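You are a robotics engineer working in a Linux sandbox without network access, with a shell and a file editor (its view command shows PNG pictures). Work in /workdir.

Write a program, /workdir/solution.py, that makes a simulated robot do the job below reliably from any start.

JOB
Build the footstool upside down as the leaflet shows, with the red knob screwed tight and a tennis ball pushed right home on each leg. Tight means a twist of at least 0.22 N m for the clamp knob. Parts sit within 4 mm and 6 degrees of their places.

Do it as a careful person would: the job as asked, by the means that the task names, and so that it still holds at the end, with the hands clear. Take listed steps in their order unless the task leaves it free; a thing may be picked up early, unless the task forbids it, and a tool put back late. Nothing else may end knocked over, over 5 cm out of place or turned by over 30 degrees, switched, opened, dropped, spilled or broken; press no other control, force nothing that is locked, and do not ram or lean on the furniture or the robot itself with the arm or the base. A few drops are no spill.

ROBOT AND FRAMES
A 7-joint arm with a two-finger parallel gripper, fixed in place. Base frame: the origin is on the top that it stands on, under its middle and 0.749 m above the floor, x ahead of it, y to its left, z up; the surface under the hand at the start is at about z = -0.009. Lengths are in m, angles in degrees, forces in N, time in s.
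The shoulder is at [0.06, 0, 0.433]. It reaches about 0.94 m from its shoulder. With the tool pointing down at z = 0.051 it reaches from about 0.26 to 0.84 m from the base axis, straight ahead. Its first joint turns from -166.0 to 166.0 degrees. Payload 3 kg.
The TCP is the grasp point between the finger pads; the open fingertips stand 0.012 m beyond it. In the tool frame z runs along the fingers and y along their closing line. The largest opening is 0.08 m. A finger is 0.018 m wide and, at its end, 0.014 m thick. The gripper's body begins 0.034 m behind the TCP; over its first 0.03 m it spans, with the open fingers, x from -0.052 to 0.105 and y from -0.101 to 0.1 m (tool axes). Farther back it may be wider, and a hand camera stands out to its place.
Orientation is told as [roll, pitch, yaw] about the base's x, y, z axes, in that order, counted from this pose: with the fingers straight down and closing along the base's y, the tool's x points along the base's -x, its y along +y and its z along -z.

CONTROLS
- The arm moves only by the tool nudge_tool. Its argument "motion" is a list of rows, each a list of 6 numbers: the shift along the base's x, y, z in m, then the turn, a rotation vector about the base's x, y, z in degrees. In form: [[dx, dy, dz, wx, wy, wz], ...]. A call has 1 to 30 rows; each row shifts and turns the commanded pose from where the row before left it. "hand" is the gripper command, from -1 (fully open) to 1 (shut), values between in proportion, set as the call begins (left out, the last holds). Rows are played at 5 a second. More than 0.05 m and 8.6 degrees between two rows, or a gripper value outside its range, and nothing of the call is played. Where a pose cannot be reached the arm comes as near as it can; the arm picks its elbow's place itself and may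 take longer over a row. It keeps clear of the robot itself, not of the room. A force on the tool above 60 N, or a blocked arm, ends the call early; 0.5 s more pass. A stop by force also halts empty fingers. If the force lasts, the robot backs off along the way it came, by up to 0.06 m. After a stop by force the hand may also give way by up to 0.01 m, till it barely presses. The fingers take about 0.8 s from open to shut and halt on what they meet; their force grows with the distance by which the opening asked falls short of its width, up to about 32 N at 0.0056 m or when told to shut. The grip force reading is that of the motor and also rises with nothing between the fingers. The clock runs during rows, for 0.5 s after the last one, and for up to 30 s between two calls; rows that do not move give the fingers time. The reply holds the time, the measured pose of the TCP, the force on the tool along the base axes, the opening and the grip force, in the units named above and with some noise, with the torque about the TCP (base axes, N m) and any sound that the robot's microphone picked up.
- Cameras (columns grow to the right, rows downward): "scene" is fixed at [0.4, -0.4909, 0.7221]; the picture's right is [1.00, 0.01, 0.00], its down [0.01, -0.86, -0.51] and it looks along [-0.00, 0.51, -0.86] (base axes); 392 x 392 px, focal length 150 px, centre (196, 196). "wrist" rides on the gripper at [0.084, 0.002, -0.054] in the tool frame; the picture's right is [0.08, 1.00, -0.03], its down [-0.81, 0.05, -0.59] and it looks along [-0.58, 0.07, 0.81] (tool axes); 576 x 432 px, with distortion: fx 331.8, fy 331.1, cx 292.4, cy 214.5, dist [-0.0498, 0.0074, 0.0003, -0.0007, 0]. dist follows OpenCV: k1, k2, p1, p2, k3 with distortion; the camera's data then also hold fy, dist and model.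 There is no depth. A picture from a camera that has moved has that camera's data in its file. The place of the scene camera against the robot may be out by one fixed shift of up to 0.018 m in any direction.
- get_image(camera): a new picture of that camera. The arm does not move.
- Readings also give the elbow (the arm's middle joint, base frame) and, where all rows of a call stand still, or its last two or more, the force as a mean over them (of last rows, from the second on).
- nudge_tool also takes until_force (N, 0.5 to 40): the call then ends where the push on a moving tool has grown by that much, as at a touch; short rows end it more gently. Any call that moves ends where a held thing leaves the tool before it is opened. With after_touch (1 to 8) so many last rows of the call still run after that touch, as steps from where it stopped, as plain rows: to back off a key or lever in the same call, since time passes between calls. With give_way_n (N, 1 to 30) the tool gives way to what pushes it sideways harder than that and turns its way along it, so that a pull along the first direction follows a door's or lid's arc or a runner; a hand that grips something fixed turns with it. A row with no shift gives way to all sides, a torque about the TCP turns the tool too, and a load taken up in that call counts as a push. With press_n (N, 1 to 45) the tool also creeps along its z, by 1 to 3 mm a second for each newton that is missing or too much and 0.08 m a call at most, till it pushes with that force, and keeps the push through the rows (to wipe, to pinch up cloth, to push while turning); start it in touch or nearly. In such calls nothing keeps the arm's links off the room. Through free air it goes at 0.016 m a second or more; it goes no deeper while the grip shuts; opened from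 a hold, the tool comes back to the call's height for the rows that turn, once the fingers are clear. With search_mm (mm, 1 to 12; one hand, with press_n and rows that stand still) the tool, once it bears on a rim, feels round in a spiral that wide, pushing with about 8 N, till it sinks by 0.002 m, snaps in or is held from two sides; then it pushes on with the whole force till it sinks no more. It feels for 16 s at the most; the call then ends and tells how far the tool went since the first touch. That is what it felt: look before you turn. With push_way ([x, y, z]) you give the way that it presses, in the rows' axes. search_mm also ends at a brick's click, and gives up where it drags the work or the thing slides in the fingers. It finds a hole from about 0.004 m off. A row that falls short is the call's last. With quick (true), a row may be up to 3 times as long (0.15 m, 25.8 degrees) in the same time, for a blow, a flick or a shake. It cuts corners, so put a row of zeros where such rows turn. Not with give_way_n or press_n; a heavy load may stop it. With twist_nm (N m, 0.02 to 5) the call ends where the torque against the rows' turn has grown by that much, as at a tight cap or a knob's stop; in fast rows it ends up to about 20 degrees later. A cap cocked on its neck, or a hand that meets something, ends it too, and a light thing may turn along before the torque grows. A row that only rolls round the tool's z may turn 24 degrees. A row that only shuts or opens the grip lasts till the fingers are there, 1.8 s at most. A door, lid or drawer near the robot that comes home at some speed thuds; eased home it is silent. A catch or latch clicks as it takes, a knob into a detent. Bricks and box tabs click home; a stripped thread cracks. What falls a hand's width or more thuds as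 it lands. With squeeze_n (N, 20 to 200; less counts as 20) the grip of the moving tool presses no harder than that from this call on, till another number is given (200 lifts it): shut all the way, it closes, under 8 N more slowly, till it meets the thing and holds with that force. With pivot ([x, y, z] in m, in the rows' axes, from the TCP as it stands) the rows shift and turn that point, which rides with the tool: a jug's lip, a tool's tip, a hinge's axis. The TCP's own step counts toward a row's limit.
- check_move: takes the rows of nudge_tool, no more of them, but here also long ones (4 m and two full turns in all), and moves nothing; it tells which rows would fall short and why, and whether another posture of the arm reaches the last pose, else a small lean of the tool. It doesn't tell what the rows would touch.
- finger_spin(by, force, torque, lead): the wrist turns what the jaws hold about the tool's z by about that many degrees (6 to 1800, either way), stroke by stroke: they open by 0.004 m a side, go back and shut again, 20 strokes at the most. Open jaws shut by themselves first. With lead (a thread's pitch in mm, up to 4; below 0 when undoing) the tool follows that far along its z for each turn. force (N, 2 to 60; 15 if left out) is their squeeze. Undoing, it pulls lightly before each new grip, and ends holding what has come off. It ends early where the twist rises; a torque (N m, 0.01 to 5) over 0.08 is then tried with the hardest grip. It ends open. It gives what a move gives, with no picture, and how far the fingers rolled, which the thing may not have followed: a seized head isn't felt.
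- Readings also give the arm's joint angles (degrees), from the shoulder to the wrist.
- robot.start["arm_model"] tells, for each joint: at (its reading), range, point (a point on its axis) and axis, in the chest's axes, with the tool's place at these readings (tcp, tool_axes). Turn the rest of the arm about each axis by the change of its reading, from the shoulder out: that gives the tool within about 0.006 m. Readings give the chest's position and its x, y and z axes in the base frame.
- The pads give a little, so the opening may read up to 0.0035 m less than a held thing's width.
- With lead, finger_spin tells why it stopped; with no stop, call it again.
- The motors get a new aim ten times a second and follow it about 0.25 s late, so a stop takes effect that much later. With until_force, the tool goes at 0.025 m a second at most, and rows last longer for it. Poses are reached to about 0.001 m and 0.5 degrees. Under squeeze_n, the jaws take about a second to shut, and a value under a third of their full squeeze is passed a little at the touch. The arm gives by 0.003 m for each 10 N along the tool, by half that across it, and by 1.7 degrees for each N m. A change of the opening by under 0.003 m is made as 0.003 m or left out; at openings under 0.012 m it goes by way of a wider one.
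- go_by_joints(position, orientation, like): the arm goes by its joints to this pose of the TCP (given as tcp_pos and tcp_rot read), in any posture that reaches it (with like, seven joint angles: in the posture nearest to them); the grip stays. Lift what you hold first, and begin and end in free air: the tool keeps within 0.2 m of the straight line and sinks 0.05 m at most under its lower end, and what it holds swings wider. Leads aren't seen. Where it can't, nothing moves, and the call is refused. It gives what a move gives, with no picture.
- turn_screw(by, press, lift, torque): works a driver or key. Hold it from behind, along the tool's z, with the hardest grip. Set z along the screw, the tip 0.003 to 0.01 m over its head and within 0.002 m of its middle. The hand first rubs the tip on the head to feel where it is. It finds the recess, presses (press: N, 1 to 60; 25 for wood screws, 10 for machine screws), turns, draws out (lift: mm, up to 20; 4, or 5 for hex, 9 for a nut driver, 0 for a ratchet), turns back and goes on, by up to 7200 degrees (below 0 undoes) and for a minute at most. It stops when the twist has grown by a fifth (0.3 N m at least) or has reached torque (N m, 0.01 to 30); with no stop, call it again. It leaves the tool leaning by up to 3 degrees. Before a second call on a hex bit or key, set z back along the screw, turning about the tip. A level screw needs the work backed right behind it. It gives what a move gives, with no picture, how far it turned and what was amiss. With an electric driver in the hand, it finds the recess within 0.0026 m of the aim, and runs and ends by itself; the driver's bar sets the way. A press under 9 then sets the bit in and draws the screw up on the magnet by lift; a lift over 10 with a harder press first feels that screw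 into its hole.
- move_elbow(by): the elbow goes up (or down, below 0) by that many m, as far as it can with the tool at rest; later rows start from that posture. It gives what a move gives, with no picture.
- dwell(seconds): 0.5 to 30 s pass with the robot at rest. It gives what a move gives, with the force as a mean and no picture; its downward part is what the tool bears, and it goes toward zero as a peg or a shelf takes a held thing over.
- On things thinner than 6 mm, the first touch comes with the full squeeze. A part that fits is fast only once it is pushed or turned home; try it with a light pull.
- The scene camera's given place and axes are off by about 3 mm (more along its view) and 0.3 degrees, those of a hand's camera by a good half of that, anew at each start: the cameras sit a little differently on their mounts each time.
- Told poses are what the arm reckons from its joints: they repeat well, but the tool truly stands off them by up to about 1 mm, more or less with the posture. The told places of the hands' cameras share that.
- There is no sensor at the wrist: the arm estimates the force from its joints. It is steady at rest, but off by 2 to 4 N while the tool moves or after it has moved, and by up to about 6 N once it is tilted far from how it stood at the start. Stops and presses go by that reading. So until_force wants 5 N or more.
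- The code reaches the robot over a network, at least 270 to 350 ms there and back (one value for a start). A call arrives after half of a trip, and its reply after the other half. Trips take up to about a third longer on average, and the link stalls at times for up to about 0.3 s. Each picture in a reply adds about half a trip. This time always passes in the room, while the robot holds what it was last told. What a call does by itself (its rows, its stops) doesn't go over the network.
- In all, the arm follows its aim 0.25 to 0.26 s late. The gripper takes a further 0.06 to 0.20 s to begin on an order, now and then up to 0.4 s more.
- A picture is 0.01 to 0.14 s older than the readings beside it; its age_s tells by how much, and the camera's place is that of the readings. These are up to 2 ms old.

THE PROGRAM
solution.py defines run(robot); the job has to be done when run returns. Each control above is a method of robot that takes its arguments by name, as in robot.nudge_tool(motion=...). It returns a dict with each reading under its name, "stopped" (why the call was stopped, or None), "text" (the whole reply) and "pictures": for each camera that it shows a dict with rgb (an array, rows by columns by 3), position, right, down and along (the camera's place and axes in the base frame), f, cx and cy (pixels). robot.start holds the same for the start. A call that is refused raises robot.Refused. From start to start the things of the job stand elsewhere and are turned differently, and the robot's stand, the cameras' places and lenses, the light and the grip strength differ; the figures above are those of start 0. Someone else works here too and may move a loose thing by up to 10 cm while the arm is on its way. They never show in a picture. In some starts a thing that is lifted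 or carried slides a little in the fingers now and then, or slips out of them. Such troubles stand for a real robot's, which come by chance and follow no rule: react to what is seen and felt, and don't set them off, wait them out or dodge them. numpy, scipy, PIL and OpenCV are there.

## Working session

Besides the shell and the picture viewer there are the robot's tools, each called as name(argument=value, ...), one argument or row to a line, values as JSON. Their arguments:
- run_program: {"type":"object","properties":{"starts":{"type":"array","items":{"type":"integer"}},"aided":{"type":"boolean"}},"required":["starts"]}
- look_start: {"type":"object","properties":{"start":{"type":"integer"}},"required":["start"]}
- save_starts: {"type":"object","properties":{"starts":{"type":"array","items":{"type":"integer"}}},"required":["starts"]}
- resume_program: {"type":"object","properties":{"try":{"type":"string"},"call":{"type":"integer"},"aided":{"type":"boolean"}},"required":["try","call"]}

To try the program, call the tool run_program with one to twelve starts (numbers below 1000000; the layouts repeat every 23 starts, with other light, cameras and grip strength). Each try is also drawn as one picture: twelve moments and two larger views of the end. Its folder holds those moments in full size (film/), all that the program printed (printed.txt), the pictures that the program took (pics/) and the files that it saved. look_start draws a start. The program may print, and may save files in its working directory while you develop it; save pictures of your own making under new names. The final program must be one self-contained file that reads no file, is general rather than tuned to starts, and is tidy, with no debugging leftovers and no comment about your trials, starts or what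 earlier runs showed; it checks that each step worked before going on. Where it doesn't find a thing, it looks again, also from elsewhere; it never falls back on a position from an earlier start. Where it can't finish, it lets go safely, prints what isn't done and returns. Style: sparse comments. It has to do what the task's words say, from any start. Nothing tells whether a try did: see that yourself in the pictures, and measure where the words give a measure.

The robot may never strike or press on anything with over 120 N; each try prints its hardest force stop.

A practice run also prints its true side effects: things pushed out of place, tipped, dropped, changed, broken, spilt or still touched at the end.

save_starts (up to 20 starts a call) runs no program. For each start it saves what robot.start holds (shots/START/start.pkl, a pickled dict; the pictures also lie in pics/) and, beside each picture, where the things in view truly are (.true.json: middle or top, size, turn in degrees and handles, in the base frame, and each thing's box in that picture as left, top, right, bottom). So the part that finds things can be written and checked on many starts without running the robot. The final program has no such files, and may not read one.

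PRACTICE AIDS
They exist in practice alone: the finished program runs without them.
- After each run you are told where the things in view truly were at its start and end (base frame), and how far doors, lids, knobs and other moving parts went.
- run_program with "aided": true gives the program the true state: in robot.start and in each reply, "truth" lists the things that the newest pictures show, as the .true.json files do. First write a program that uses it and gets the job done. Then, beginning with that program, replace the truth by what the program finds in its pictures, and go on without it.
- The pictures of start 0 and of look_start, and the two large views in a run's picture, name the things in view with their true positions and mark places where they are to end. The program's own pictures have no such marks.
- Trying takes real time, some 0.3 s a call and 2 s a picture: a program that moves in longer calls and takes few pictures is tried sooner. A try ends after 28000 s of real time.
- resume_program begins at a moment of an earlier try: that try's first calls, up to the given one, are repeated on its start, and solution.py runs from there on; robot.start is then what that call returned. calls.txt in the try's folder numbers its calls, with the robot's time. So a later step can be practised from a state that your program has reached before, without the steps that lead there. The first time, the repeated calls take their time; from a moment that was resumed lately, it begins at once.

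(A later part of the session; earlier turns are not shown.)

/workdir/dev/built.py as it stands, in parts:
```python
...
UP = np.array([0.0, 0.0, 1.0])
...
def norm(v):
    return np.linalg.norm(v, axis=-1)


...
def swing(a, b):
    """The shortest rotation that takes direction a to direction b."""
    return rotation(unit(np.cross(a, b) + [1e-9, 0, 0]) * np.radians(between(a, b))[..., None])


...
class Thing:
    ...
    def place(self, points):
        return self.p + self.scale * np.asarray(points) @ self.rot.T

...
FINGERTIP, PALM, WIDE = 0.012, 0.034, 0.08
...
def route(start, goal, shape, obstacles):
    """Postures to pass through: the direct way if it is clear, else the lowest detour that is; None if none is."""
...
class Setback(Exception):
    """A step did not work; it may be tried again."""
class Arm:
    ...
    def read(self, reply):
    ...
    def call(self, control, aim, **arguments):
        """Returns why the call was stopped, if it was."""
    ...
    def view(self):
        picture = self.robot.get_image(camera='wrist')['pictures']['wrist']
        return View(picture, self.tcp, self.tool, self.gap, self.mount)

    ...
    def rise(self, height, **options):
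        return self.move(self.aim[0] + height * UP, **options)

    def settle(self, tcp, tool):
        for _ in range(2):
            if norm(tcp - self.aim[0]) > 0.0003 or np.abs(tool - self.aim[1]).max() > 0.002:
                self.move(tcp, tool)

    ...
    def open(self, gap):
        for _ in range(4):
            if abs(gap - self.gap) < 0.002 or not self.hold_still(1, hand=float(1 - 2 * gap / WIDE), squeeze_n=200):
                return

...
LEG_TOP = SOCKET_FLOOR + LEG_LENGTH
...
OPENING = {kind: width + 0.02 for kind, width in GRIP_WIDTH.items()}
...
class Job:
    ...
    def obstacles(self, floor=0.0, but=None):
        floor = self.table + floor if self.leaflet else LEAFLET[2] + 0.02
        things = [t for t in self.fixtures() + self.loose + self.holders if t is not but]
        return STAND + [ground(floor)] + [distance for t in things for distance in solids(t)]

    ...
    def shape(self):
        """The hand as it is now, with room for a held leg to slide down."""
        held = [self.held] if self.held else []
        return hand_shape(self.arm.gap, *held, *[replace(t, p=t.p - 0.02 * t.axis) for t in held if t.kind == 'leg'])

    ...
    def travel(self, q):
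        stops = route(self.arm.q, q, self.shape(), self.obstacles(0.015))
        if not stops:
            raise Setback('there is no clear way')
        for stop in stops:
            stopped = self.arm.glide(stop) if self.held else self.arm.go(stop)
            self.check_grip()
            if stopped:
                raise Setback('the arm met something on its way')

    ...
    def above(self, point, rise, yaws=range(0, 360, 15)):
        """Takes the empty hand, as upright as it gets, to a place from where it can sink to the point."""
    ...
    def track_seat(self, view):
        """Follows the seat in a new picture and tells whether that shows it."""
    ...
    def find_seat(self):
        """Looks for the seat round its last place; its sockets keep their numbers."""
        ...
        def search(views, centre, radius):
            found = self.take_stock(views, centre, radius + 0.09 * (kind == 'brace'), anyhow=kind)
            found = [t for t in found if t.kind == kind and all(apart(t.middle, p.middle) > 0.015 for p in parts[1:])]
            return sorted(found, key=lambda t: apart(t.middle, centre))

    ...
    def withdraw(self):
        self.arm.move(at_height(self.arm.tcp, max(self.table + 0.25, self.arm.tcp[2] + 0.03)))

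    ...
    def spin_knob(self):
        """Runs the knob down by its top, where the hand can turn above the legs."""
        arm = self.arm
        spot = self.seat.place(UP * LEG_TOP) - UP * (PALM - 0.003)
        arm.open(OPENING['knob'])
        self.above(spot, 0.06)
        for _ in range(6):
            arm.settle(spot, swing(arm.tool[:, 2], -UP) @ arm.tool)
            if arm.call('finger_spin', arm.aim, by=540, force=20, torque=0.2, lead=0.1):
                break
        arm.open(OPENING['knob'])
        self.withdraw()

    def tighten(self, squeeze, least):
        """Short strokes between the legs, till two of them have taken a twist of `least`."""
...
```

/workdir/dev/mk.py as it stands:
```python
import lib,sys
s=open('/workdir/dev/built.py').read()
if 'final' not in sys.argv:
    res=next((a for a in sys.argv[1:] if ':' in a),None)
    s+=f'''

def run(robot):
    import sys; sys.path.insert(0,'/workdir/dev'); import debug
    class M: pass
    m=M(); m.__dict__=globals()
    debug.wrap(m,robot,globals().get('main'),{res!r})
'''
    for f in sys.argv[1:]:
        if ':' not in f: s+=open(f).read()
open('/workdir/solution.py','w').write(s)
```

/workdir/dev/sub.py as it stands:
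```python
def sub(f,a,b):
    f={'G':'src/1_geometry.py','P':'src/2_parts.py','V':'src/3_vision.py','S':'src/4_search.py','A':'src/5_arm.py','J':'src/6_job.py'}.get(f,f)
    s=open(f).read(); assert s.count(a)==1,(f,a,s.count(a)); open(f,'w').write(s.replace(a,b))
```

```bash
cd /workdir/dev; cat > x6.py <<'E'
def main(job):
    arm=job.arm; job.state['q']=1; job.log(arm.q); job.placed.append(('knob',0))
    spot=arm.tcp.copy()
    for k in range(5):
        arm.settle(spot, swing(arm.tool[:, 2], -UP) @ arm.tool)
        s=arm.call('finger_spin', arm.aim, by=540, force=20, torque=0.2, lead=0.1)
        job.log(arm.reply['elbow'])
        arm.call('move_elbow',arm.aim,by=.3)
        job.log(arm.reply['elbow'])
        job.track_seat(arm.view())
        if s: break
    job.withdraw(); job.log(arm.reply['elbow'])
    arm.rise(.05); job.log(arm.reply['elbow'])
    arm.call('move_elbow',arm.aim,by=.3); job.log(arm.reply['elbow'],arm.reply['text'][-300:])
E
python3 mk.py x6.py 045_start38:188; python3 - <<'E'
import glob,re,numpy as np
for f in sorted(glob.glob('/workdir/runs/0[34][156]_*/log.txt')):
    L=[l for l in open(f).read().split('\n') if '->' in l]; out=[]
    P=lambda l:np.array(re.search(r'-> t\d+ \[(.*?)\]',l).group(1).split(),float)
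    for a,b in zip(L,L[1:]):
        if 'finge' in b: out.append(round(float(np.linalg.norm((P(b)-P(a))[:2])),1)); r=np.hypot(P(a)[0]-60,P(a)[1])
    if out and (r<345 or max(out)>3): print(f.split('/')[-2],round(r),*out)
E
```

```text
031_start24 315 0.4 0.8 0.7 0.8
031_start25 322 0.8 0.9 2.2 9.6 14.6
031_start30 294 0.4 0.6 1.4 2.5 0.4
031_start32 269 0.4 1.4 5.3 13.9 21.0 0.0 0.6
035_start30 318 0.6 0.0 0.6 0.3 0.7
036_start37 315 2.1 1.1 1.5 0.6
036_start38 316 0.8 2.0 5.6 9.9 8.1
036_start43 322 1.1 0.2 1.3 3.3
036_start44 671 4.0 5.5 6.1 1.8 0.5
041_start100 376 0.3 0.7 3.2 6.4 6.5
041_start134 474 0.8 0.4 3.8 1.3 1.7
041_start147 309 0.4 0.0 0.8 1.0
041_start25 320 0.6 0.9 1.4 1.1 2.4
041_start31 378 0.4 0.5 2.7 2.9 3.5
041_start32 319 0.4 0.9 0.4 0.3
041_start38 315 0.4 0.2 1.0 4.3 2.9
045_start230 319 0.4 0.3 1.9 8.2 2.5
045_start237 322 0.7 0.4 0.6 0.9
045_start244 314 1.1 2.1 0.2 1.5
045_start38 276 1.6 6.4 17.5 0.2 1.4 8.9 4.6 0.3 0.2 0.5 0.6 1.2
```

resume_program(
  try="045_start38",
  call=188,
  aided=true,
)

```text
start 38: the program ran to its end; ended at 656 s after 24 calls; force stops 0; side effects: fs knob was turned back after it was tightened; picture: runs/047_start38/film.png
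truly, at the start (base frame, m): footstool leg middle [0.624, 0.096, 0.081], turned -76.0 degrees; footstool leg middle [0.165, -0.416, 0.081], turned 30.0 degrees; footstool leg middle [0.578, 0.043, 0.081], turned -1.0 degrees; footstool leg middle [0.11, -0.46, 0.081], turned -173.0 degrees; cross brace middle [0.064, -0.308, 0.009], turned 132.0 degrees; tennis ball middle [0.548, 0.137, 0.032], turned -170.0 degrees; tennis ball middle [0.481, 0.063, 0.032], turned 143.0 degrees; tennis ball middle [0.473, 0.204, 0.032], turned 118.0 degrees; tennis ball middle [0.406, 0.129, 0.032], turned 121.0 degrees; tennis ball tray middle [0.503, 0.11, 0.011], turned -132.0 degrees; footstool leaflet middle [0.686, -0.067, 0.123], turned -135.0 degrees; footstool seat middle [0.315, -0.117, 0.065], turned -136.0 degrees
truly, at the end (base frame, m): footstool leg middle [0.418, -0.15, 0.101], turned -133.0 degrees; footstool leg middle [0.347, -0.041, 0.101], turned 113.0 degrees; footstool leg middle [0.31, -0.221, 0.101], turned -38.0 degrees; footstool leg middle [0.239, -0.113, 0.101], turned -139.0 degrees; cross brace middle [0.328, -0.132, 0.114], turned 123.0 degrees; tennis ball middle [0.548, 0.137, 0.032], turned -170.0 degrees; tennis ball middle [0.481, 0.063, 0.032], turned 143.0 degrees; tennis ball middle [0.473, 0.204, 0.032], turned 118.0 degrees; tennis ball middle [0.406, 0.129, 0.032], turned 121.0 degrees; clamp knob middle [0.328, -0.131, 0.134], turned 118.0 degrees; footstool seat middle [0.328, -0.131, 0.065], turned -147.0 degrees; footstool leaflet middle [0.688, -0.066, 0.123], turned -135.0 degrees; tennis ball tray middle [0.503, 0.11, 0.011], turned -132.0 degrees; brace tray middle [0.104, -0.34, 0.011], turned -141.0 degrees
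```

```bash
cd /workdir/dev; grep -vE " view |hand=" ../runs/047_start38/log.txt | sed -E 's/tool \[[^]]*\]//; s/ +/ /g' | cut -c1-220
```

```text
[-23.9 7.3 -0.1 169. 4.3 3.7 17.3]
 #189 nudge motio=1x[ 0. 0. 0. -0.2 0.2 0. ] -> t435 [ 347.2 -134.2 151.6] [ -0.5 0. -45.6] F [ 1.4 -0.8 0.9] Tz -0.16 gap 51.3 [-20 7 -4 169 1 4 20]
 #190 finge by=540 force=20 torqu=0.2 lead=0.1 -> t477 [ 344. -132.6 150.5] [ -0.5 0.3 -46.3] F [ 1. -0.1 0.8] Tz 0.02 gap 50.6 [540.0, 5] [ -8 8 -12 169 16 4 10]
[0.1778, -0.0341, 0.736]
 #191 move_ by=0.3 -> t478 [ 344. -132.6 150.4] [ -0.5 0.3 -46.3] F [ 0.9 -0.2 0.9] Tz 0.03 gap 50.6 ['row 1'] [ -8 8 -12 169 16 4 10]
[0.1778, -0.0341, 0.736]
 SEAT True seat [ 343. -132.6 -0.4] s0.99 err [-1. -0.6 2.8] tilt 0.0/0 yaw 39.9/-140.0
 #193 nudge motio=1x[ 3.3 -1.9 0.9 0.1 -0.6 -0. ] -> t480 [ 347.5 -134.9 151.8] [ 0.3 -0.4 -46.4] F [ 0.5 -0.7 1.4] Tz -0.03 gap 50.6 [-12 8 -8 169 19 4 8]
 #194 finge by=540 force=20 torqu=0.2 lead=0.1 -> t522 [ 340.2 -130.9 150.7] [ 0.4 -0.2 -46.7] F [ 1.2 -1.4 0.6] Tz -0.03 gap 50.6 [540.0, 5] [-14 7 -5 170 20 3 7]
[0.1751, -0.0372, 0.7361]
 #195 move_ by=0.3 -> t523 [ 340.2 -130.9 150.7] [ 0.4 -0.2 -46.7] F [ 1.2 -1.3 0.6] Tz -0.03 gap 50.6 ['row 1'] [-14 7 -5 170 20 3 7]
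[0.1751, -0.0372, 0.7361]
 SEAT True seat [ 339.1 -131.3 -0.4] s1.00 err [-0.9 -0.3 2.8] tilt 0.0/0 yaw 35.8/-144.0
 #197 nudge motio=1x[ 7.1 -3.6 0.7 -0.1 0.4 -0. ] -> t525 [ 346.5 -135.2 151.6] [ 0.1 -0.6 -46.7] F [ 1.2 -0.2 0.9] Tz 0.02 gap 50.6 [-11 8 -9 169 17 3 9]
 #198 finge by=540 force=20 torqu=0.2 lead=0.1 -> t567 [ 335.3 -129.9 148.8] [ -0.5 -0.2 -48.2] F [ 1.4 0.8 -1. ] Tz 0.0 gap 50.6 [540.0, 5] [-10 7 -10 170 18 2 10]
[0.1769, -0.034, 0.7359]
 #199 move_ by=0.3 -> t568 [ 335.3 -129.9 148.8] [ -0.5 -0.2 -48.2] F [ 1.4 0.8 -1. ] Tz 0.02 gap 50.6 ['row 1'] [-10 7 -10 170 18 2 10]
[0.1769, -0.034, 0.7359]
 SEAT True seat [ 335. -129.8 -0.4] s1.00 err [-1. 0.2 2.8] tilt 0.0/0 yaw 31.8/-148.0
 #201 nudge motio=1x[12. -4.6 2.6 0.5 -0.2 0. ] -> t570 [ 347.2 -133.9 151.1] [ -0.2 0.3 -48.2] F [ 1.2 -0.4 0. ] Tz -0.07 gap 50.6 [ -9 8 -11 168 17 5 11]
 #202 finge by=540 force=20 torqu=0.2 lead=0.1 -> t613 [ 336.1 -127.6 150.1] [ 0. 0. -48.7] F [0. 0.5 0.7] Tz -0.12 gap 49.2 [540.0, 5] [-10 7 -8 170 20 3 10]
[0.1747, -0.0329, 0.7371]
 #203 move_ by=0.3 -> t614 [ 336.1 -127.6 150.1] [ 0. 0. -48.7] F [0. 0.6 0.7] Tz -0.1 gap 49.2 ['row 1'] [-10 7 -8 170 20 3 10]
[0.1747, -0.0329, 0.7371]
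 SEAT True seat [ 334.8 -127.8 -0.4] s1.00 err [-1.2 0.2 2.8] tilt 0.0/0 yaw 31.6/-148.0
 #205 nudge motio=1x[11.2 -6.9 1.3 0. 0. 0. ] -> t616 [ 346.9 -134.2 151.4] [ -0.1 0.1 -48.6] F [-0.5 1.1 -0.3] Tz 0.02 gap 49.2 [ -9 8 -11 168 18 4 10]
 #206 finge by=540 force=20 torqu=0.2 lead=0.1 -> t649 [ 353.1 -132.5 148.9] [ 0.3 -0.9 -2.6] F [ 2. -1. 0.6] Tz 0.0 gap 0.0 the grip shut on nothing [130.0, 2] [-22 8 0 168 11 3 -30]
[0.1781, -0.0479, 0.7341]
 #207 move_ by=0.3 -> t650 [ 353.1 -132.5 148.9] [ 0.3 -0.9 -2.6] F [ 2. -1.1 0.6] Tz 0.02 gap 0.0 ['row 1'] [-22 8 0 168 11 3 -30]
[0.1781, -0.0479, 0.7341]
 SEAT True seat [ 327.2 -131.2 -0.4] s0.93 err [-0.8 -0.2 2.8] tilt 0.0/0 yaw 33.1/-147.0
 #209 nudge motio=6x[ 0. 0. 100.7 0. 0. 0. ] -> t653 [ 352.2 -131.8 249.7] [ 0.3 -0.9 -2.6] F [-0.3 0.2 -0.1] Tz -0.08 gap 0.0 [-20 -18 -5 171 -2 27 -21]
[0.039, -0.0001, 0.759]
 #210 nudge motio=3x[ 0. 0. 50. 0. 0. 0.] -> t655 [ 352.6 -132. 300.2] [ 0.3 -0.9 -2.6] F [-0.4 0.2 0.9] Tz -0.06 gap 0.0 [-21 -28 -5 169 -2 39 -20]
[-0.0148, 0.0209, 0.7501]
 #211 move_ by=0.3 -> t656 [ 352.7 -132. 299.9] [ 0.4 -0.8 -2.6] F [-0.6 0.2 0.9] Tz -0.07 gap 0.0 ['row 1'] [-21 -28 -5 169 -2 39 -20]
[-0.014, 0.021, 0.75] 0.04, -0.16, -0.07]
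finger_gap: 0.0
grasp_force: 0.0
joint angles: [-20.7, -28.2, -4.6, 168.8, -2.4, 38.7, -20.3]
elbow: [-0.014, 0.021, 0.75]
out of reach, approached as far as the arm can: row 1
chest position: [-0.0, -0.0001, 0.4329]
chest axes: [[1.0, 0.0, 0.0], [0.0, 1.0, 0.0], [0.0, 0.0, 1.0]]
END [('leg', 0), ('leg', 1), ('leg', 2), ('leg', 3), ('brace', 0)]
```

```bash
cd /workdir/dev; python3 - <<'E'
from sub import sub
sub('J',"""        spot = self.seat.place(UP * LEG_TOP) - UP * (PALM - 0.003)
        arm.open(OPENING['knob'])
        self.above(spot, 0.06)
        for _ in range(6):
            arm.settle(spot, swing(arm.tool[:, 2], -UP) @ arm.tool)
            if arm.call('finger_spin', arm.aim, by=540, force=20, torque=0.2, lead=0.1):
                break
""","""        height = UP * (self.seat.scale * LEG_TOP - PALM + 0.003)
        arm.open(OPENING['knob'])
        self.above(self.seat.p + height, 0.06)
        for _ in range(6):
            arm.settle(self.seat.p + height, swing(arm.tool[:, 2], -UP) @ arm.tool)
            stopped = arm.call('finger_spin', arm.aim, by=540, force=20, torque=0.2, lead=0.1)
            if stopped or not self.track_seat(arm.view()):
                break
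""")
sub('J',"""        stops = route(self.arm.q, q, self.shape(), self.obstacles(0.015))
        if not stops:
            raise Setback('there is no clear way')
""","""        for _ in range(3):
            if abs(self.arm.q[2]) > 80:  # straight moves near the base swing the elbow far out
                self.arm.call('move_elbow', self.arm.aim, by=0.3)
            stops = route(self.arm.q, q, self.shape(), self.obstacles(0.015))
            if stops:
                break
            self.arm.rise(0.06, step=0.01)
        else:
            raise Setback('there is no clear way')
""")
E
cat > x6.py <<'E'
def main(job):
    job.state['q']=1; job.log(job.arm.q,job.arm.reply['elbow'])
    job.arm.call('move_elbow', job.arm.aim, by=0.3); job.log(job.arm.reply['elbow'])
    job.find_seat()
    job.tighten(30,.32)
    job.find_seat()
E
python3 mk.py x6.py 045_start38:270
```

```text
(no output)
```

resume_program(
  try="045_start38",
  call=270,
  aided=true,
)

```text
start 38: the program ran to its end; ended at 795 s after 10 calls; force stops 0; side effects: none; picture: runs/048_start38/film.png
truly, at the start (base frame, m): footstool leg middle [0.624, 0.096, 0.081], turned -76.0 degrees; footstool leg middle [0.165, -0.416, 0.081], turned 30.0 degrees; footstool leg middle [0.578, 0.043, 0.081], turned -1.0 degrees; footstool leg middle [0.11, -0.46, 0.081], turned -173.0 degrees; cross brace middle [0.064, -0.308, 0.009], turned 132.0 degrees; tennis ball middle [0.548, 0.137, 0.032], turned -170.0 degrees; tennis ball middle [0.481, 0.063, 0.032], turned 143.0 degrees; tennis ball middle [0.473, 0.204, 0.032], turned 118.0 degrees; tennis ball middle [0.406, 0.129, 0.032], turned 121.0 degrees; tennis ball tray middle [0.503, 0.11, 0.011], turned -132.0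 degrees; footstool leaflet middle [0.686, -0.067, 0.123], turned -135.0 degrees; footstool seat middle [0.315, -0.117, 0.065], turned -136.0 degrees
truly, at the end (base frame, m): footstool leg middle [0.396, -0.149, 0.101], turned -144.0 degrees; footstool leg middle [0.348, -0.029, 0.101], turned 102.0 degrees; footstool leg middle [0.276, -0.198, 0.101], turned -50.0 degrees; footstool leg middle [0.228, -0.078, 0.101], turned -151.0 degrees; cross brace middle [0.312, -0.114, 0.114], turned 112.0 degrees; tennis ball middle [0.548, 0.137, 0.032], turned -170.0 degrees; tennis ball middle [0.481, 0.063, 0.032], turned 143.0 degrees; tennis ball middle [0.473, 0.204, 0.032], turned 118.0 degrees; tennis ball middle [0.406, 0.129, 0.032], turned 121.0 degrees; clamp knob middle [0.312, -0.113, 0.133], turned -92.0 degrees
CRASH Setback('there is no clear way')
```

```bash
cd /workdir/dev; grep -vE " view |hand=|press" ../runs/048_start38/log.txt | sed -E 's/tool \[[^]]*\]//; s/ +/ /g' | cut -c1-200
```

```text
[ -70.7 -45.5 64.7 173.5 59.1 48.5 -106.2] [0.0641, 0.214, 0.6802]
 #271 move_ by=0.3 -> t779 [ 310.9 -113.1 250.1] [ 0.1 0.2 43.5] F [0.3 1.8 0. ] Tz -0.08 gap 50.4 ['row 1'] [ -70 -44 63 174 58 47 -105]
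[0.0622, 0.2059, 0.686]
 #272 go_by [ -28 -29 20 162 23 50 -150] -> t782 [396.5 -38.4 330.5] [ -4.4 -6.7 124.9] F [1.6 0.9 0.7] Tz 0.02 gap 50.4 [ -25 -29 16 162 21 49 -149]
 #273 go_by [ 14 -14 -24 150 -12 53 -196] -> t784 [438.8 -73.2 317. ] [ 0.1 -9.9 -164.9] F [ 0.2 -0.2 0.5] Tz 0.16 gap 50.4 [ 14 -14 -24 150 -12 53 -196]
 #275 go_by [ -28 -13 -13 143 3 58 -148] -> t787 [ 377.9 -263.5 358.3] [ -0.1 -10.2 104.9] F [-0.1 0.3 0.9] Tz 0.0 gap 50.4 [ -28 -13 -13 143 3 58 -148]
 FINDSEAT seat [ 311.2 -113.6 -0.4] s0.99 err [-0.8 -0.6 2.8] tilt 0.0/0 yaw 22.1/-158.0
 #277 nudge motio=6x[ 0. 0. 60. 0. 0. 0.] -> t790 [ 378.2 -263.6 418.8] [ -0.1 -10. 105.2] F [2.9 0.8 0.2] Tz -0.13 gap 50.4 [ -28 -18 -13 138 2 68 -146]
 #278 nudge motio=6x[ 0. 0. 60. 0. 0. 0.] -> t792 [ 378.3 -263.8 478.2] [ -0.2 -10. 105.2] F [0.8 0.7 0.1] Tz -0.05 gap 50.4 [ -28 -21 -13 132 1 77 -145]
 #279 nudge motio=6x[ 0. 0. 60. 0. 0. 0.] -> t794 [ 378.7 -263.3 538. ] [ -0.1 -10.1 105.2] F [-1.1 0.6 -1.2] Tz -0.1 gap 50.4 [ -27 -22 -13 124 1 86 -144]
Traceback (most recent call last):
 File "/workdir/dev/debug.py", line 80, in wrap
 try: (main or B.Job.build)(job)
 ~~~~~~~~~~~~~~~~~~~~~^^^^^
 File "solution.py", line 1488, in main
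 job.tighten(30,.32)
 ~~~~~~~~~~~^^^^^^^^
 File "/workdir/dev/debug.py", line 34, in new
 r=old(s,*a,**k)
 File "solution.py", line 1372, in tighten
 self.above(self.seat.place(UP * (LEG_TOP - PALM + 0.01)), 0.03, [yaw])
 ~~~~~~~~~~^^^^^^^^^^^^^^^^^^^^^^^^^^^^^^^^^^^^^^^^^^^^^^^^^^^^^^^^^^^^
 File "solution.py", line 1018, in above
 self.travel(q[cost.argmin()])
 ~~~~~~~~~~~^^^^^^^^^^^^^^^^^^
 File "solution.py", line 925, in travel
 raise Setback('there is no clear way')
<run_path>.Setback: there is no clear way

END [('leg', 0), ('leg', 1), ('leg', 2), ('leg', 3), ('brace', 0)]
```

```bash
cd /workdir/dev && wc -l src/*.py && cat src/5_arm.py
```

```text
   92 src/1_geometry.py
   92 src/2_parts.py
  152 src/3_vision.py
  212 src/4_search.py
  275 src/5_arm.py
  643 src/6_job.py
 1466 total
# ---------------------------------------------------------------- the arm's postures and ways

SHOULDER = np.array([0.06, 0.0, 0.433])
UPPER, CRANK, FORE, WRIST, TOOL = 0.316, 0.0825, 0.384, 0.088, 0.207
LIMITS = np.array([[-164, 164], [-99, 99], [-164, 164], [34, 174], [-164, 164], [-33, 179], [-209, 119]], float)
TWISTS = np.array([0, *np.outer([8, 18, 30, 45, 60, 75, 90, 105], [1, -1]).ravel()])
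FINGERTIP, PALM, WIDE = 0.012, 0.034, 0.08


def outward(p):
    return unit(at_height(p - SHOULDER, 0))


def forward(q):
    """TCP, tool axes, and the centres of balls that cover the forearm and the elbow."""
    upper = turn(2, q[..., 0]) @ turn(1, q[..., 1]) @ turn(2, q[..., 2])
    fore = upper @ turn(1, q[..., 3])
    hand = fore @ turn(2, q[..., 4]) @ turn(1, q[..., 5])
    elbow = SHOULDER + upper @ [CRANK, 0, UPPER]
    wrist = elbow + fore @ [-CRANK, 0, FORE]
    links = [wrist - d * fore[..., 2] for d in (0, 0.2, 0.26, 0.32)]
    links += [wrist - d * fore[..., 2] + 0.07 * hand[..., 1] for d in (0, 0.07, 0.14)]
    links += [elbow + d * fore[..., 1] for d in (-0.05, 0.05)]
    return wrist + hand @ [-WRIST, 0, TOOL], hand @ turn(2, q[..., 6]), np.stack(links, -2)


def inverse(tcp, tool, twist):
    """Joint angles for a pose, and how far the elbow swings out, with the wrist set `twist` round the tool's axis."""
    def angle(u, v, axis):
        return np.degrees(np.arctan2(dot(np.cross(u, v), axis), dot(u, v)))

    def lean(own, other, length):
        return np.arccos((own ** 2 + reach ** 2 - other ** 2) / (2 * own * reach)) + np.arctan2(CRANK, length)

    z = tool[..., 2]
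    hub = tcp - TOOL * z - SHOULDER
    a, b = np.hypot(UPPER, CRANK), np.hypot(FORE, CRANK)
    twist = np.radians(twist)[..., None]
    pin = unit(np.cross(z, np.cross(np.cross(UP, hub), z)))
    pin = np.cos(twist) * pin + np.sin(twist) * np.cross(z, pin)
    wrist = hub + WRIST * np.cross(pin, z)
    reach, line = np.clip(norm(wrist), 0.1, a + b - 1e-6)[..., None], unit(wrist)
    left = unit(np.cross(UP, line))
    over = np.cross(line, left)
    leans = lean(a, b, UPPER), -lean(b, a, FORE)
    u, v, w = (dot(pin, axis)[..., None] for axis in (over, left, line))
    swivel = np.arctan2(u, v) + np.arcsin(np.clip(w / np.tan(leans[1]) / np.hypot(u, v), -1, 1))
    hinge = np.cos(swivel) * left + np.sin(swivel) * over
    upper, fore = (np.cos(x) * line + np.sin(x) * np.cross(line, hinge) for x in leans)
    first = unit(np.cross(UP, upper) + 1e-9 * hinge)
    first *= np.sign(dot(first, hinge))[..., None]
    return np.stack([angle(np.array([0.0, 1.0, 0.0]), first, UP), angle(UP, upper, first), angle(first, hinge, upper),
                     angle(upper, fore, hinge) % 360, angle(hinge, pin, fore), angle(fore, z, pin),
                     (angle(pin, tool[..., 1], z) + 225) % 360 - 225], -1), np.degrees(swivel[..., 0])


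# Balls (x, y, z, radius) in the tool frame that cover the gripper's body and its camera.
BODY = np.array([(x, y, -0.049, 0.015) for x in (-0.01, 0.01) for y in np.linspace(-0.087, 0.087, 9)]
                + [(0, y, -0.08, 0.032) for y in np.linspace(-0.075, 0.075, 5)]
                + [(0.093, 0, -0.068, 0.03), (0.065, 0, -0.1, 0.025)]
                + [(-0.035, y, -0.085, 0.025) for y in (-0.05, 0, 0.05)]
                + [(0, 0, z, 0.052) for z in (-0.13, -0.18, -0.24)])


def body_clearance(tcp, tools, obstacles):
    centres = tcp[:, None] + BODY[:, :3] @ np.swapaxes(tools, 1, 2)
    return np.min([(distance(centres) - BODY[:, 3]).min(1) for distance in obstacles], 0)


def fingertips(gap):
    return block([-0.009, 0.009], [-gap / 2 - 0.012, gap / 2 + 0.012], [FINGERTIP])


def depth(points, tools):
    """How far below the TCP these points of the tool frame reach."""
    return -(tools[:, 2] @ points.T).min(1)


def hand_shape(gap, *held):
    """Balls that cover the whole hand and what it holds."""
    finger = ((0.007, 0.003, 0.009), (0.01, -0.012, 0.011), (0.014, -0.027, 0.013))
    balls = [(0, side * (gap / 2 + y), z, r) for side in (-1, 1) for y, z, r in finger]
    for thing in held:
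        for a, b, r in RODS[thing.kind]:
            balls += [(*p, r) for p in thing.place(np.linspace(a, b, 1 + int(norm(b - a) / 0.02)))]
    return np.vstack([BODY, balls])


def rod(a, b, radius):
    def distance(p):
        along = np.clip((p - a) @ (b - a) / max(dot(b - a, b - a), 1e-9), 0, 1)
        return norm(p - a - along[..., None] * (b - a)) - radius
    return distance


def box(centre, half, rot=np.eye(3)):
    def distance(p):
        d = np.abs((p - centre) @ rot) - half
        return norm(np.maximum(d, 0)) + np.minimum(d.max(-1), 0)
    return distance


def ground(z):
    return lambda p: p[..., 2] - z


def drum(top, radius):
    return lambda p: np.maximum(apart(p, top) - radius, p[..., 2] - top[2])


def solids(thing):
    """Distance functions of a thing as an obstacle."""
    if thing.kind == 'leaflet':
        return [box(thing.place([0, -0.019, 0.128]), [0.215, 0.01, 0.155], thing.rot @ turn(0, -30)),
                box(thing.place([0, 0.04, 0.08]), [0.18, 0.055, 0.08], thing.rot)]
    if thing.kind in HOLDERS:
        return [drum(thing.p + UP * HOLDERS[thing.kind][0], HOLDERS[thing.kind][1])]
    rods = [rod(thing.place(a), thing.place(b), r) for a, b, r in RODS[thing.kind]]
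    return rods + [drum(thing.middle, SEAT_RADIUS * thing.scale)] * (thing.kind == 'seat')


STAND = [drum(at_height(SHOULDER, 0.5), 0.1), drum(np.array([-0.165, 0.175, 2.0]), 0.04),
         box([-0.025, 0.04, 0.05], [0.178, 0.178, 0.05])]


def clearance(q, shape, obstacles):
    tcp, tool, links = forward(q)
    centres = np.concatenate([tcp[..., None, :] + shape[:, :3] @ np.swapaxes(tool, -1, -2), links], -2)
    radii = np.append(shape[:, 3], np.full(links.shape[-2], 0.06))
    return np.min([(distance(centres) - radii).min(-1) for distance in obstacles], 0)


def postures(ways, tools, shape, obstacles, now, room=0.0):
    """For each way (TCP places under one attitude) the cost of its best posture, and that posture at its start."""
    tcp = ways[:, None] + np.zeros((len(TWISTS), 1, 1))
    tool = np.broadcast_to(tools[:, None, None], tcp.shape + (3,))
    q, swivel = inverse(tcp, tool, TWISTS[:, None])
    swivel = np.abs(swivel).max(2)
    reached, axes, _ = forward(q)
    slack = np.minimum(q - LIMITS[:, 0], LIMITS[:, 1] - q).min((2, 3))
    ok = (norm(reached - tcp).max(2) < 5e-4) & (np.abs(axes - tool).max((2, 3, 4)) < 4e-3) & (slack > 1.5)
    ok &= np.abs(np.diff(q, axis=2)).max((2, 3), initial=0) < 45
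    ok &= swivel < 50
    clear = np.full(ok.shape, -1.0)
    clear[ok] = clearance(q[ok], shape, obstacles).min(-1) - room
    cost = swivel / 10 + np.abs(TWISTS) / 100 + np.maximum(12 - slack, 0) / 2 + np.maximum(0.02 - clear, 0) * 600
    cost += np.abs(q[:, :, 0] - now).max(-1) / 100
    cost[clear < -0.002] = np.inf
    return cost.min(1), q[np.arange(len(q)), cost.argmin(1), 0]


def route(start, goal, shape, obstacles):
    """Postures to pass through: the direct way if it is clear, else the lowest detour that is; None if none is."""
    def crowding(a, b):
        share = np.linspace(0, 1, 40)
        clear = clearance(a + share[:, None] * (b - a), shape, obstacles)
        wanted = np.minimum(0.029, np.minimum(clear[0] + 0.1 * share, clear[-1] + 0.1 * (1 - share))) - 0.004
        blocked = clear.min() < min(clear[0], clear[-1], 0.008) - 0.004
        return np.inf if blocked else 2000 * np.max(wanted - clear, initial=0)

    def ascents(q):
        tcp, tool, _ = forward(q)
        lifted = tcp + np.outer([0.025, 0.05, 0.08, 0.12, 0.17, 0.23], UP)
        cost, vias = postures(lifted[:, None], np.tile(tool, (6, 1, 1)), shape, obstacles, q)
        ways = [[q]] + [[q, via] for via in vias[np.isfinite(cost)]]
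        high = np.array([heading(tcp - SHOULDER), -5, 0, 115, 0, 70, q[6]])
        ways += [ways[-1] + [via] for via in (ways[-1][-1] - 12 * np.eye(7)[1], (ways[-1][-1] + high) / 2, high)]
        heights = [forward(np.array(way))[0][:, 2].max() for way in ways]
        return [(0.3 * len(way) + 30 * z * z + sum(map(crowding, way, way[1:])) / 4, way)
                for way, z in zip(ways, heights)]

    least, stops = np.inf, None
    pairs = sorted(product(ascents(start), ascents(goal)), key=lambda pair: pair[0][0] + pair[1][0])
    for (up, first), (down, last) in pairs:
        cost = up + down + (up + down < least and crowding(first[-1], last[-1]))
        if cost < least:
            least, stops = cost, first + last[::-1]
    return stops and [q for a, b in zip(stops, stops[1:]) for q in stretches(a, b)]


def stretches(a, b):
    """Splits a move by joints into parts that each keep near the straight line, so that the arm takes no other way."""
    path = forward(np.linspace(a, b, 9))[0]
    if norm(path - np.linspace(path[0], path[-1], 9)).max() < 0.045:
        return [b]
    return stretches(a, (a + b) / 2) + stretches((a + b) / 2, b)


# ---------------------------------------------------------------- the robot

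class Setback(Exception):
    """A step did not work; it may be tried again."""


class Arm:
    def __init__(self, robot):
        self.robot = robot
        self.mount = np.zeros(6)
        self.snapped = False
        self.read(robot.start)
        self.aim = self.tcp, self.tool  # the commanded pose, from which rows count
        first = self.view()
        self.camera = (first.eye - self.tcp) @ self.tool
        self.sight = unit(first.told_axes @ [0, -0.1, 1]) @ self.tool

    def read(self, reply):
        self.reply = reply
        self.tcp = np.array(reply['tcp_pos'], float)
        self.tool = Rotation.from_euler('xyz', reply['tcp_rot'], degrees=True).as_matrix() @ DOWN
        self.q = np.array(reply['joint angles'], float)
        self.gap = reply['finger_gap']
        self.load, self.twist = reply['wrist_force'][2], reply['wrist_torque'][2]
        self.snapped |= 'snap' in reply.get('text', '')

    def call(self, control, aim, **arguments):
        """Returns why the call was stopped, if it was."""
        try:
            self.read(getattr(self.robot, control)(**arguments))
        except self.robot.Refused as refusal:
            raise Setback(f'{control} was refused: {refusal}') from refusal
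        arrived = norm(self.tcp - aim[0]) < 0.0016 and np.abs(self.tool - aim[1]).max() < 0.012
        self.aim = aim if arrived and not self.reply['stopped'] else (self.tcp, self.tool)
        return self.reply['stopped']

    def view(self):
        picture = self.robot.get_image(camera='wrist')['pictures']['wrist']
        return View(picture, self.tcp, self.tool, self.gap, self.mount)

    def move(self, tcp, tool=None, step=0.02, turn_step=6.0, **options):
        tool = self.aim[1] if tool is None else tool
        way = np.append(tcp - self.aim[0], turned(self.aim[1], tool))
        rows = int(np.clip(np.ceil(max(norm(way[:3]) / step, norm(way[3:]) / turn_step)), 1, 30))
        return self.call('nudge_tool', (tcp, tool), motion=[(way / rows).tolist()] * rows, **options)

    def rise(self, height, **options):
        return self.move(self.aim[0] + height * UP, **options)

    def settle(self, tcp, tool):
        for _ in range(2):
            if norm(tcp - self.aim[0]) > 0.0003 or np.abs(tool - self.aim[1]).max() > 0.002:
                self.move(tcp, tool)

    def hold_still(self, rows, **options):
        return self.call('nudge_tool', self.aim, motion=[[0.0] * 6] * rows, **options)

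    def open(self, gap):
        for _ in range(4):
            if abs(gap - self.gap) < 0.002 or not self.hold_still(1, hand=float(1 - 2 * gap / WIDE), squeeze_n=200):
                return

    def shut(self, squeeze):
        return self.hold_still(1, hand=1.0, squeeze_n=squeeze)

    def press(self, force, rows=8):
        return self.hold_still(rows, press_n=force, push_way=[0, 0, -1])

    def go(self, q):
        tcp, tool, _ = forward(q)
        angles = Rotation.from_matrix(tool @ DOWN).as_euler('xyz', degrees=True).tolist()
        return self.call('go_by_joints', (tcp, tool), position=tcp.tolist(), orientation=angles, like=q.tolist())

    def glide(self, q):
        """The same way as `go`, but slowly."""
        tcp, tool, _ = forward(np.linspace(self.q, q, 21))
        rows = 20 * max(norm(np.diff(tcp, axis=0)).max() / 0.018, norm(turned(tool[:-1], tool[1:])).max() / 6)
        for part in np.array_split(np.linspace(self.q, q, int(rows) + 2)[1:], int(rows) // 20 + 1):
            tcp, tool = (np.concatenate([[now], later]) for now, later in zip(self.aim, forward(part)))
            motion = np.hstack([np.diff(tcp, axis=0), turned(tool[:-1], tool[1:])])
            stopped = self.call('nudge_tool', (tcp[-1], tool[-1]), motion=motion.tolist())
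            if not stopped and np.abs(self.q - part[-1])[3:].max() > 6:
                with suppress(Setback):
                    stopped = self.go(part[-1])
            if stopped:
                return stopped
        return None
```

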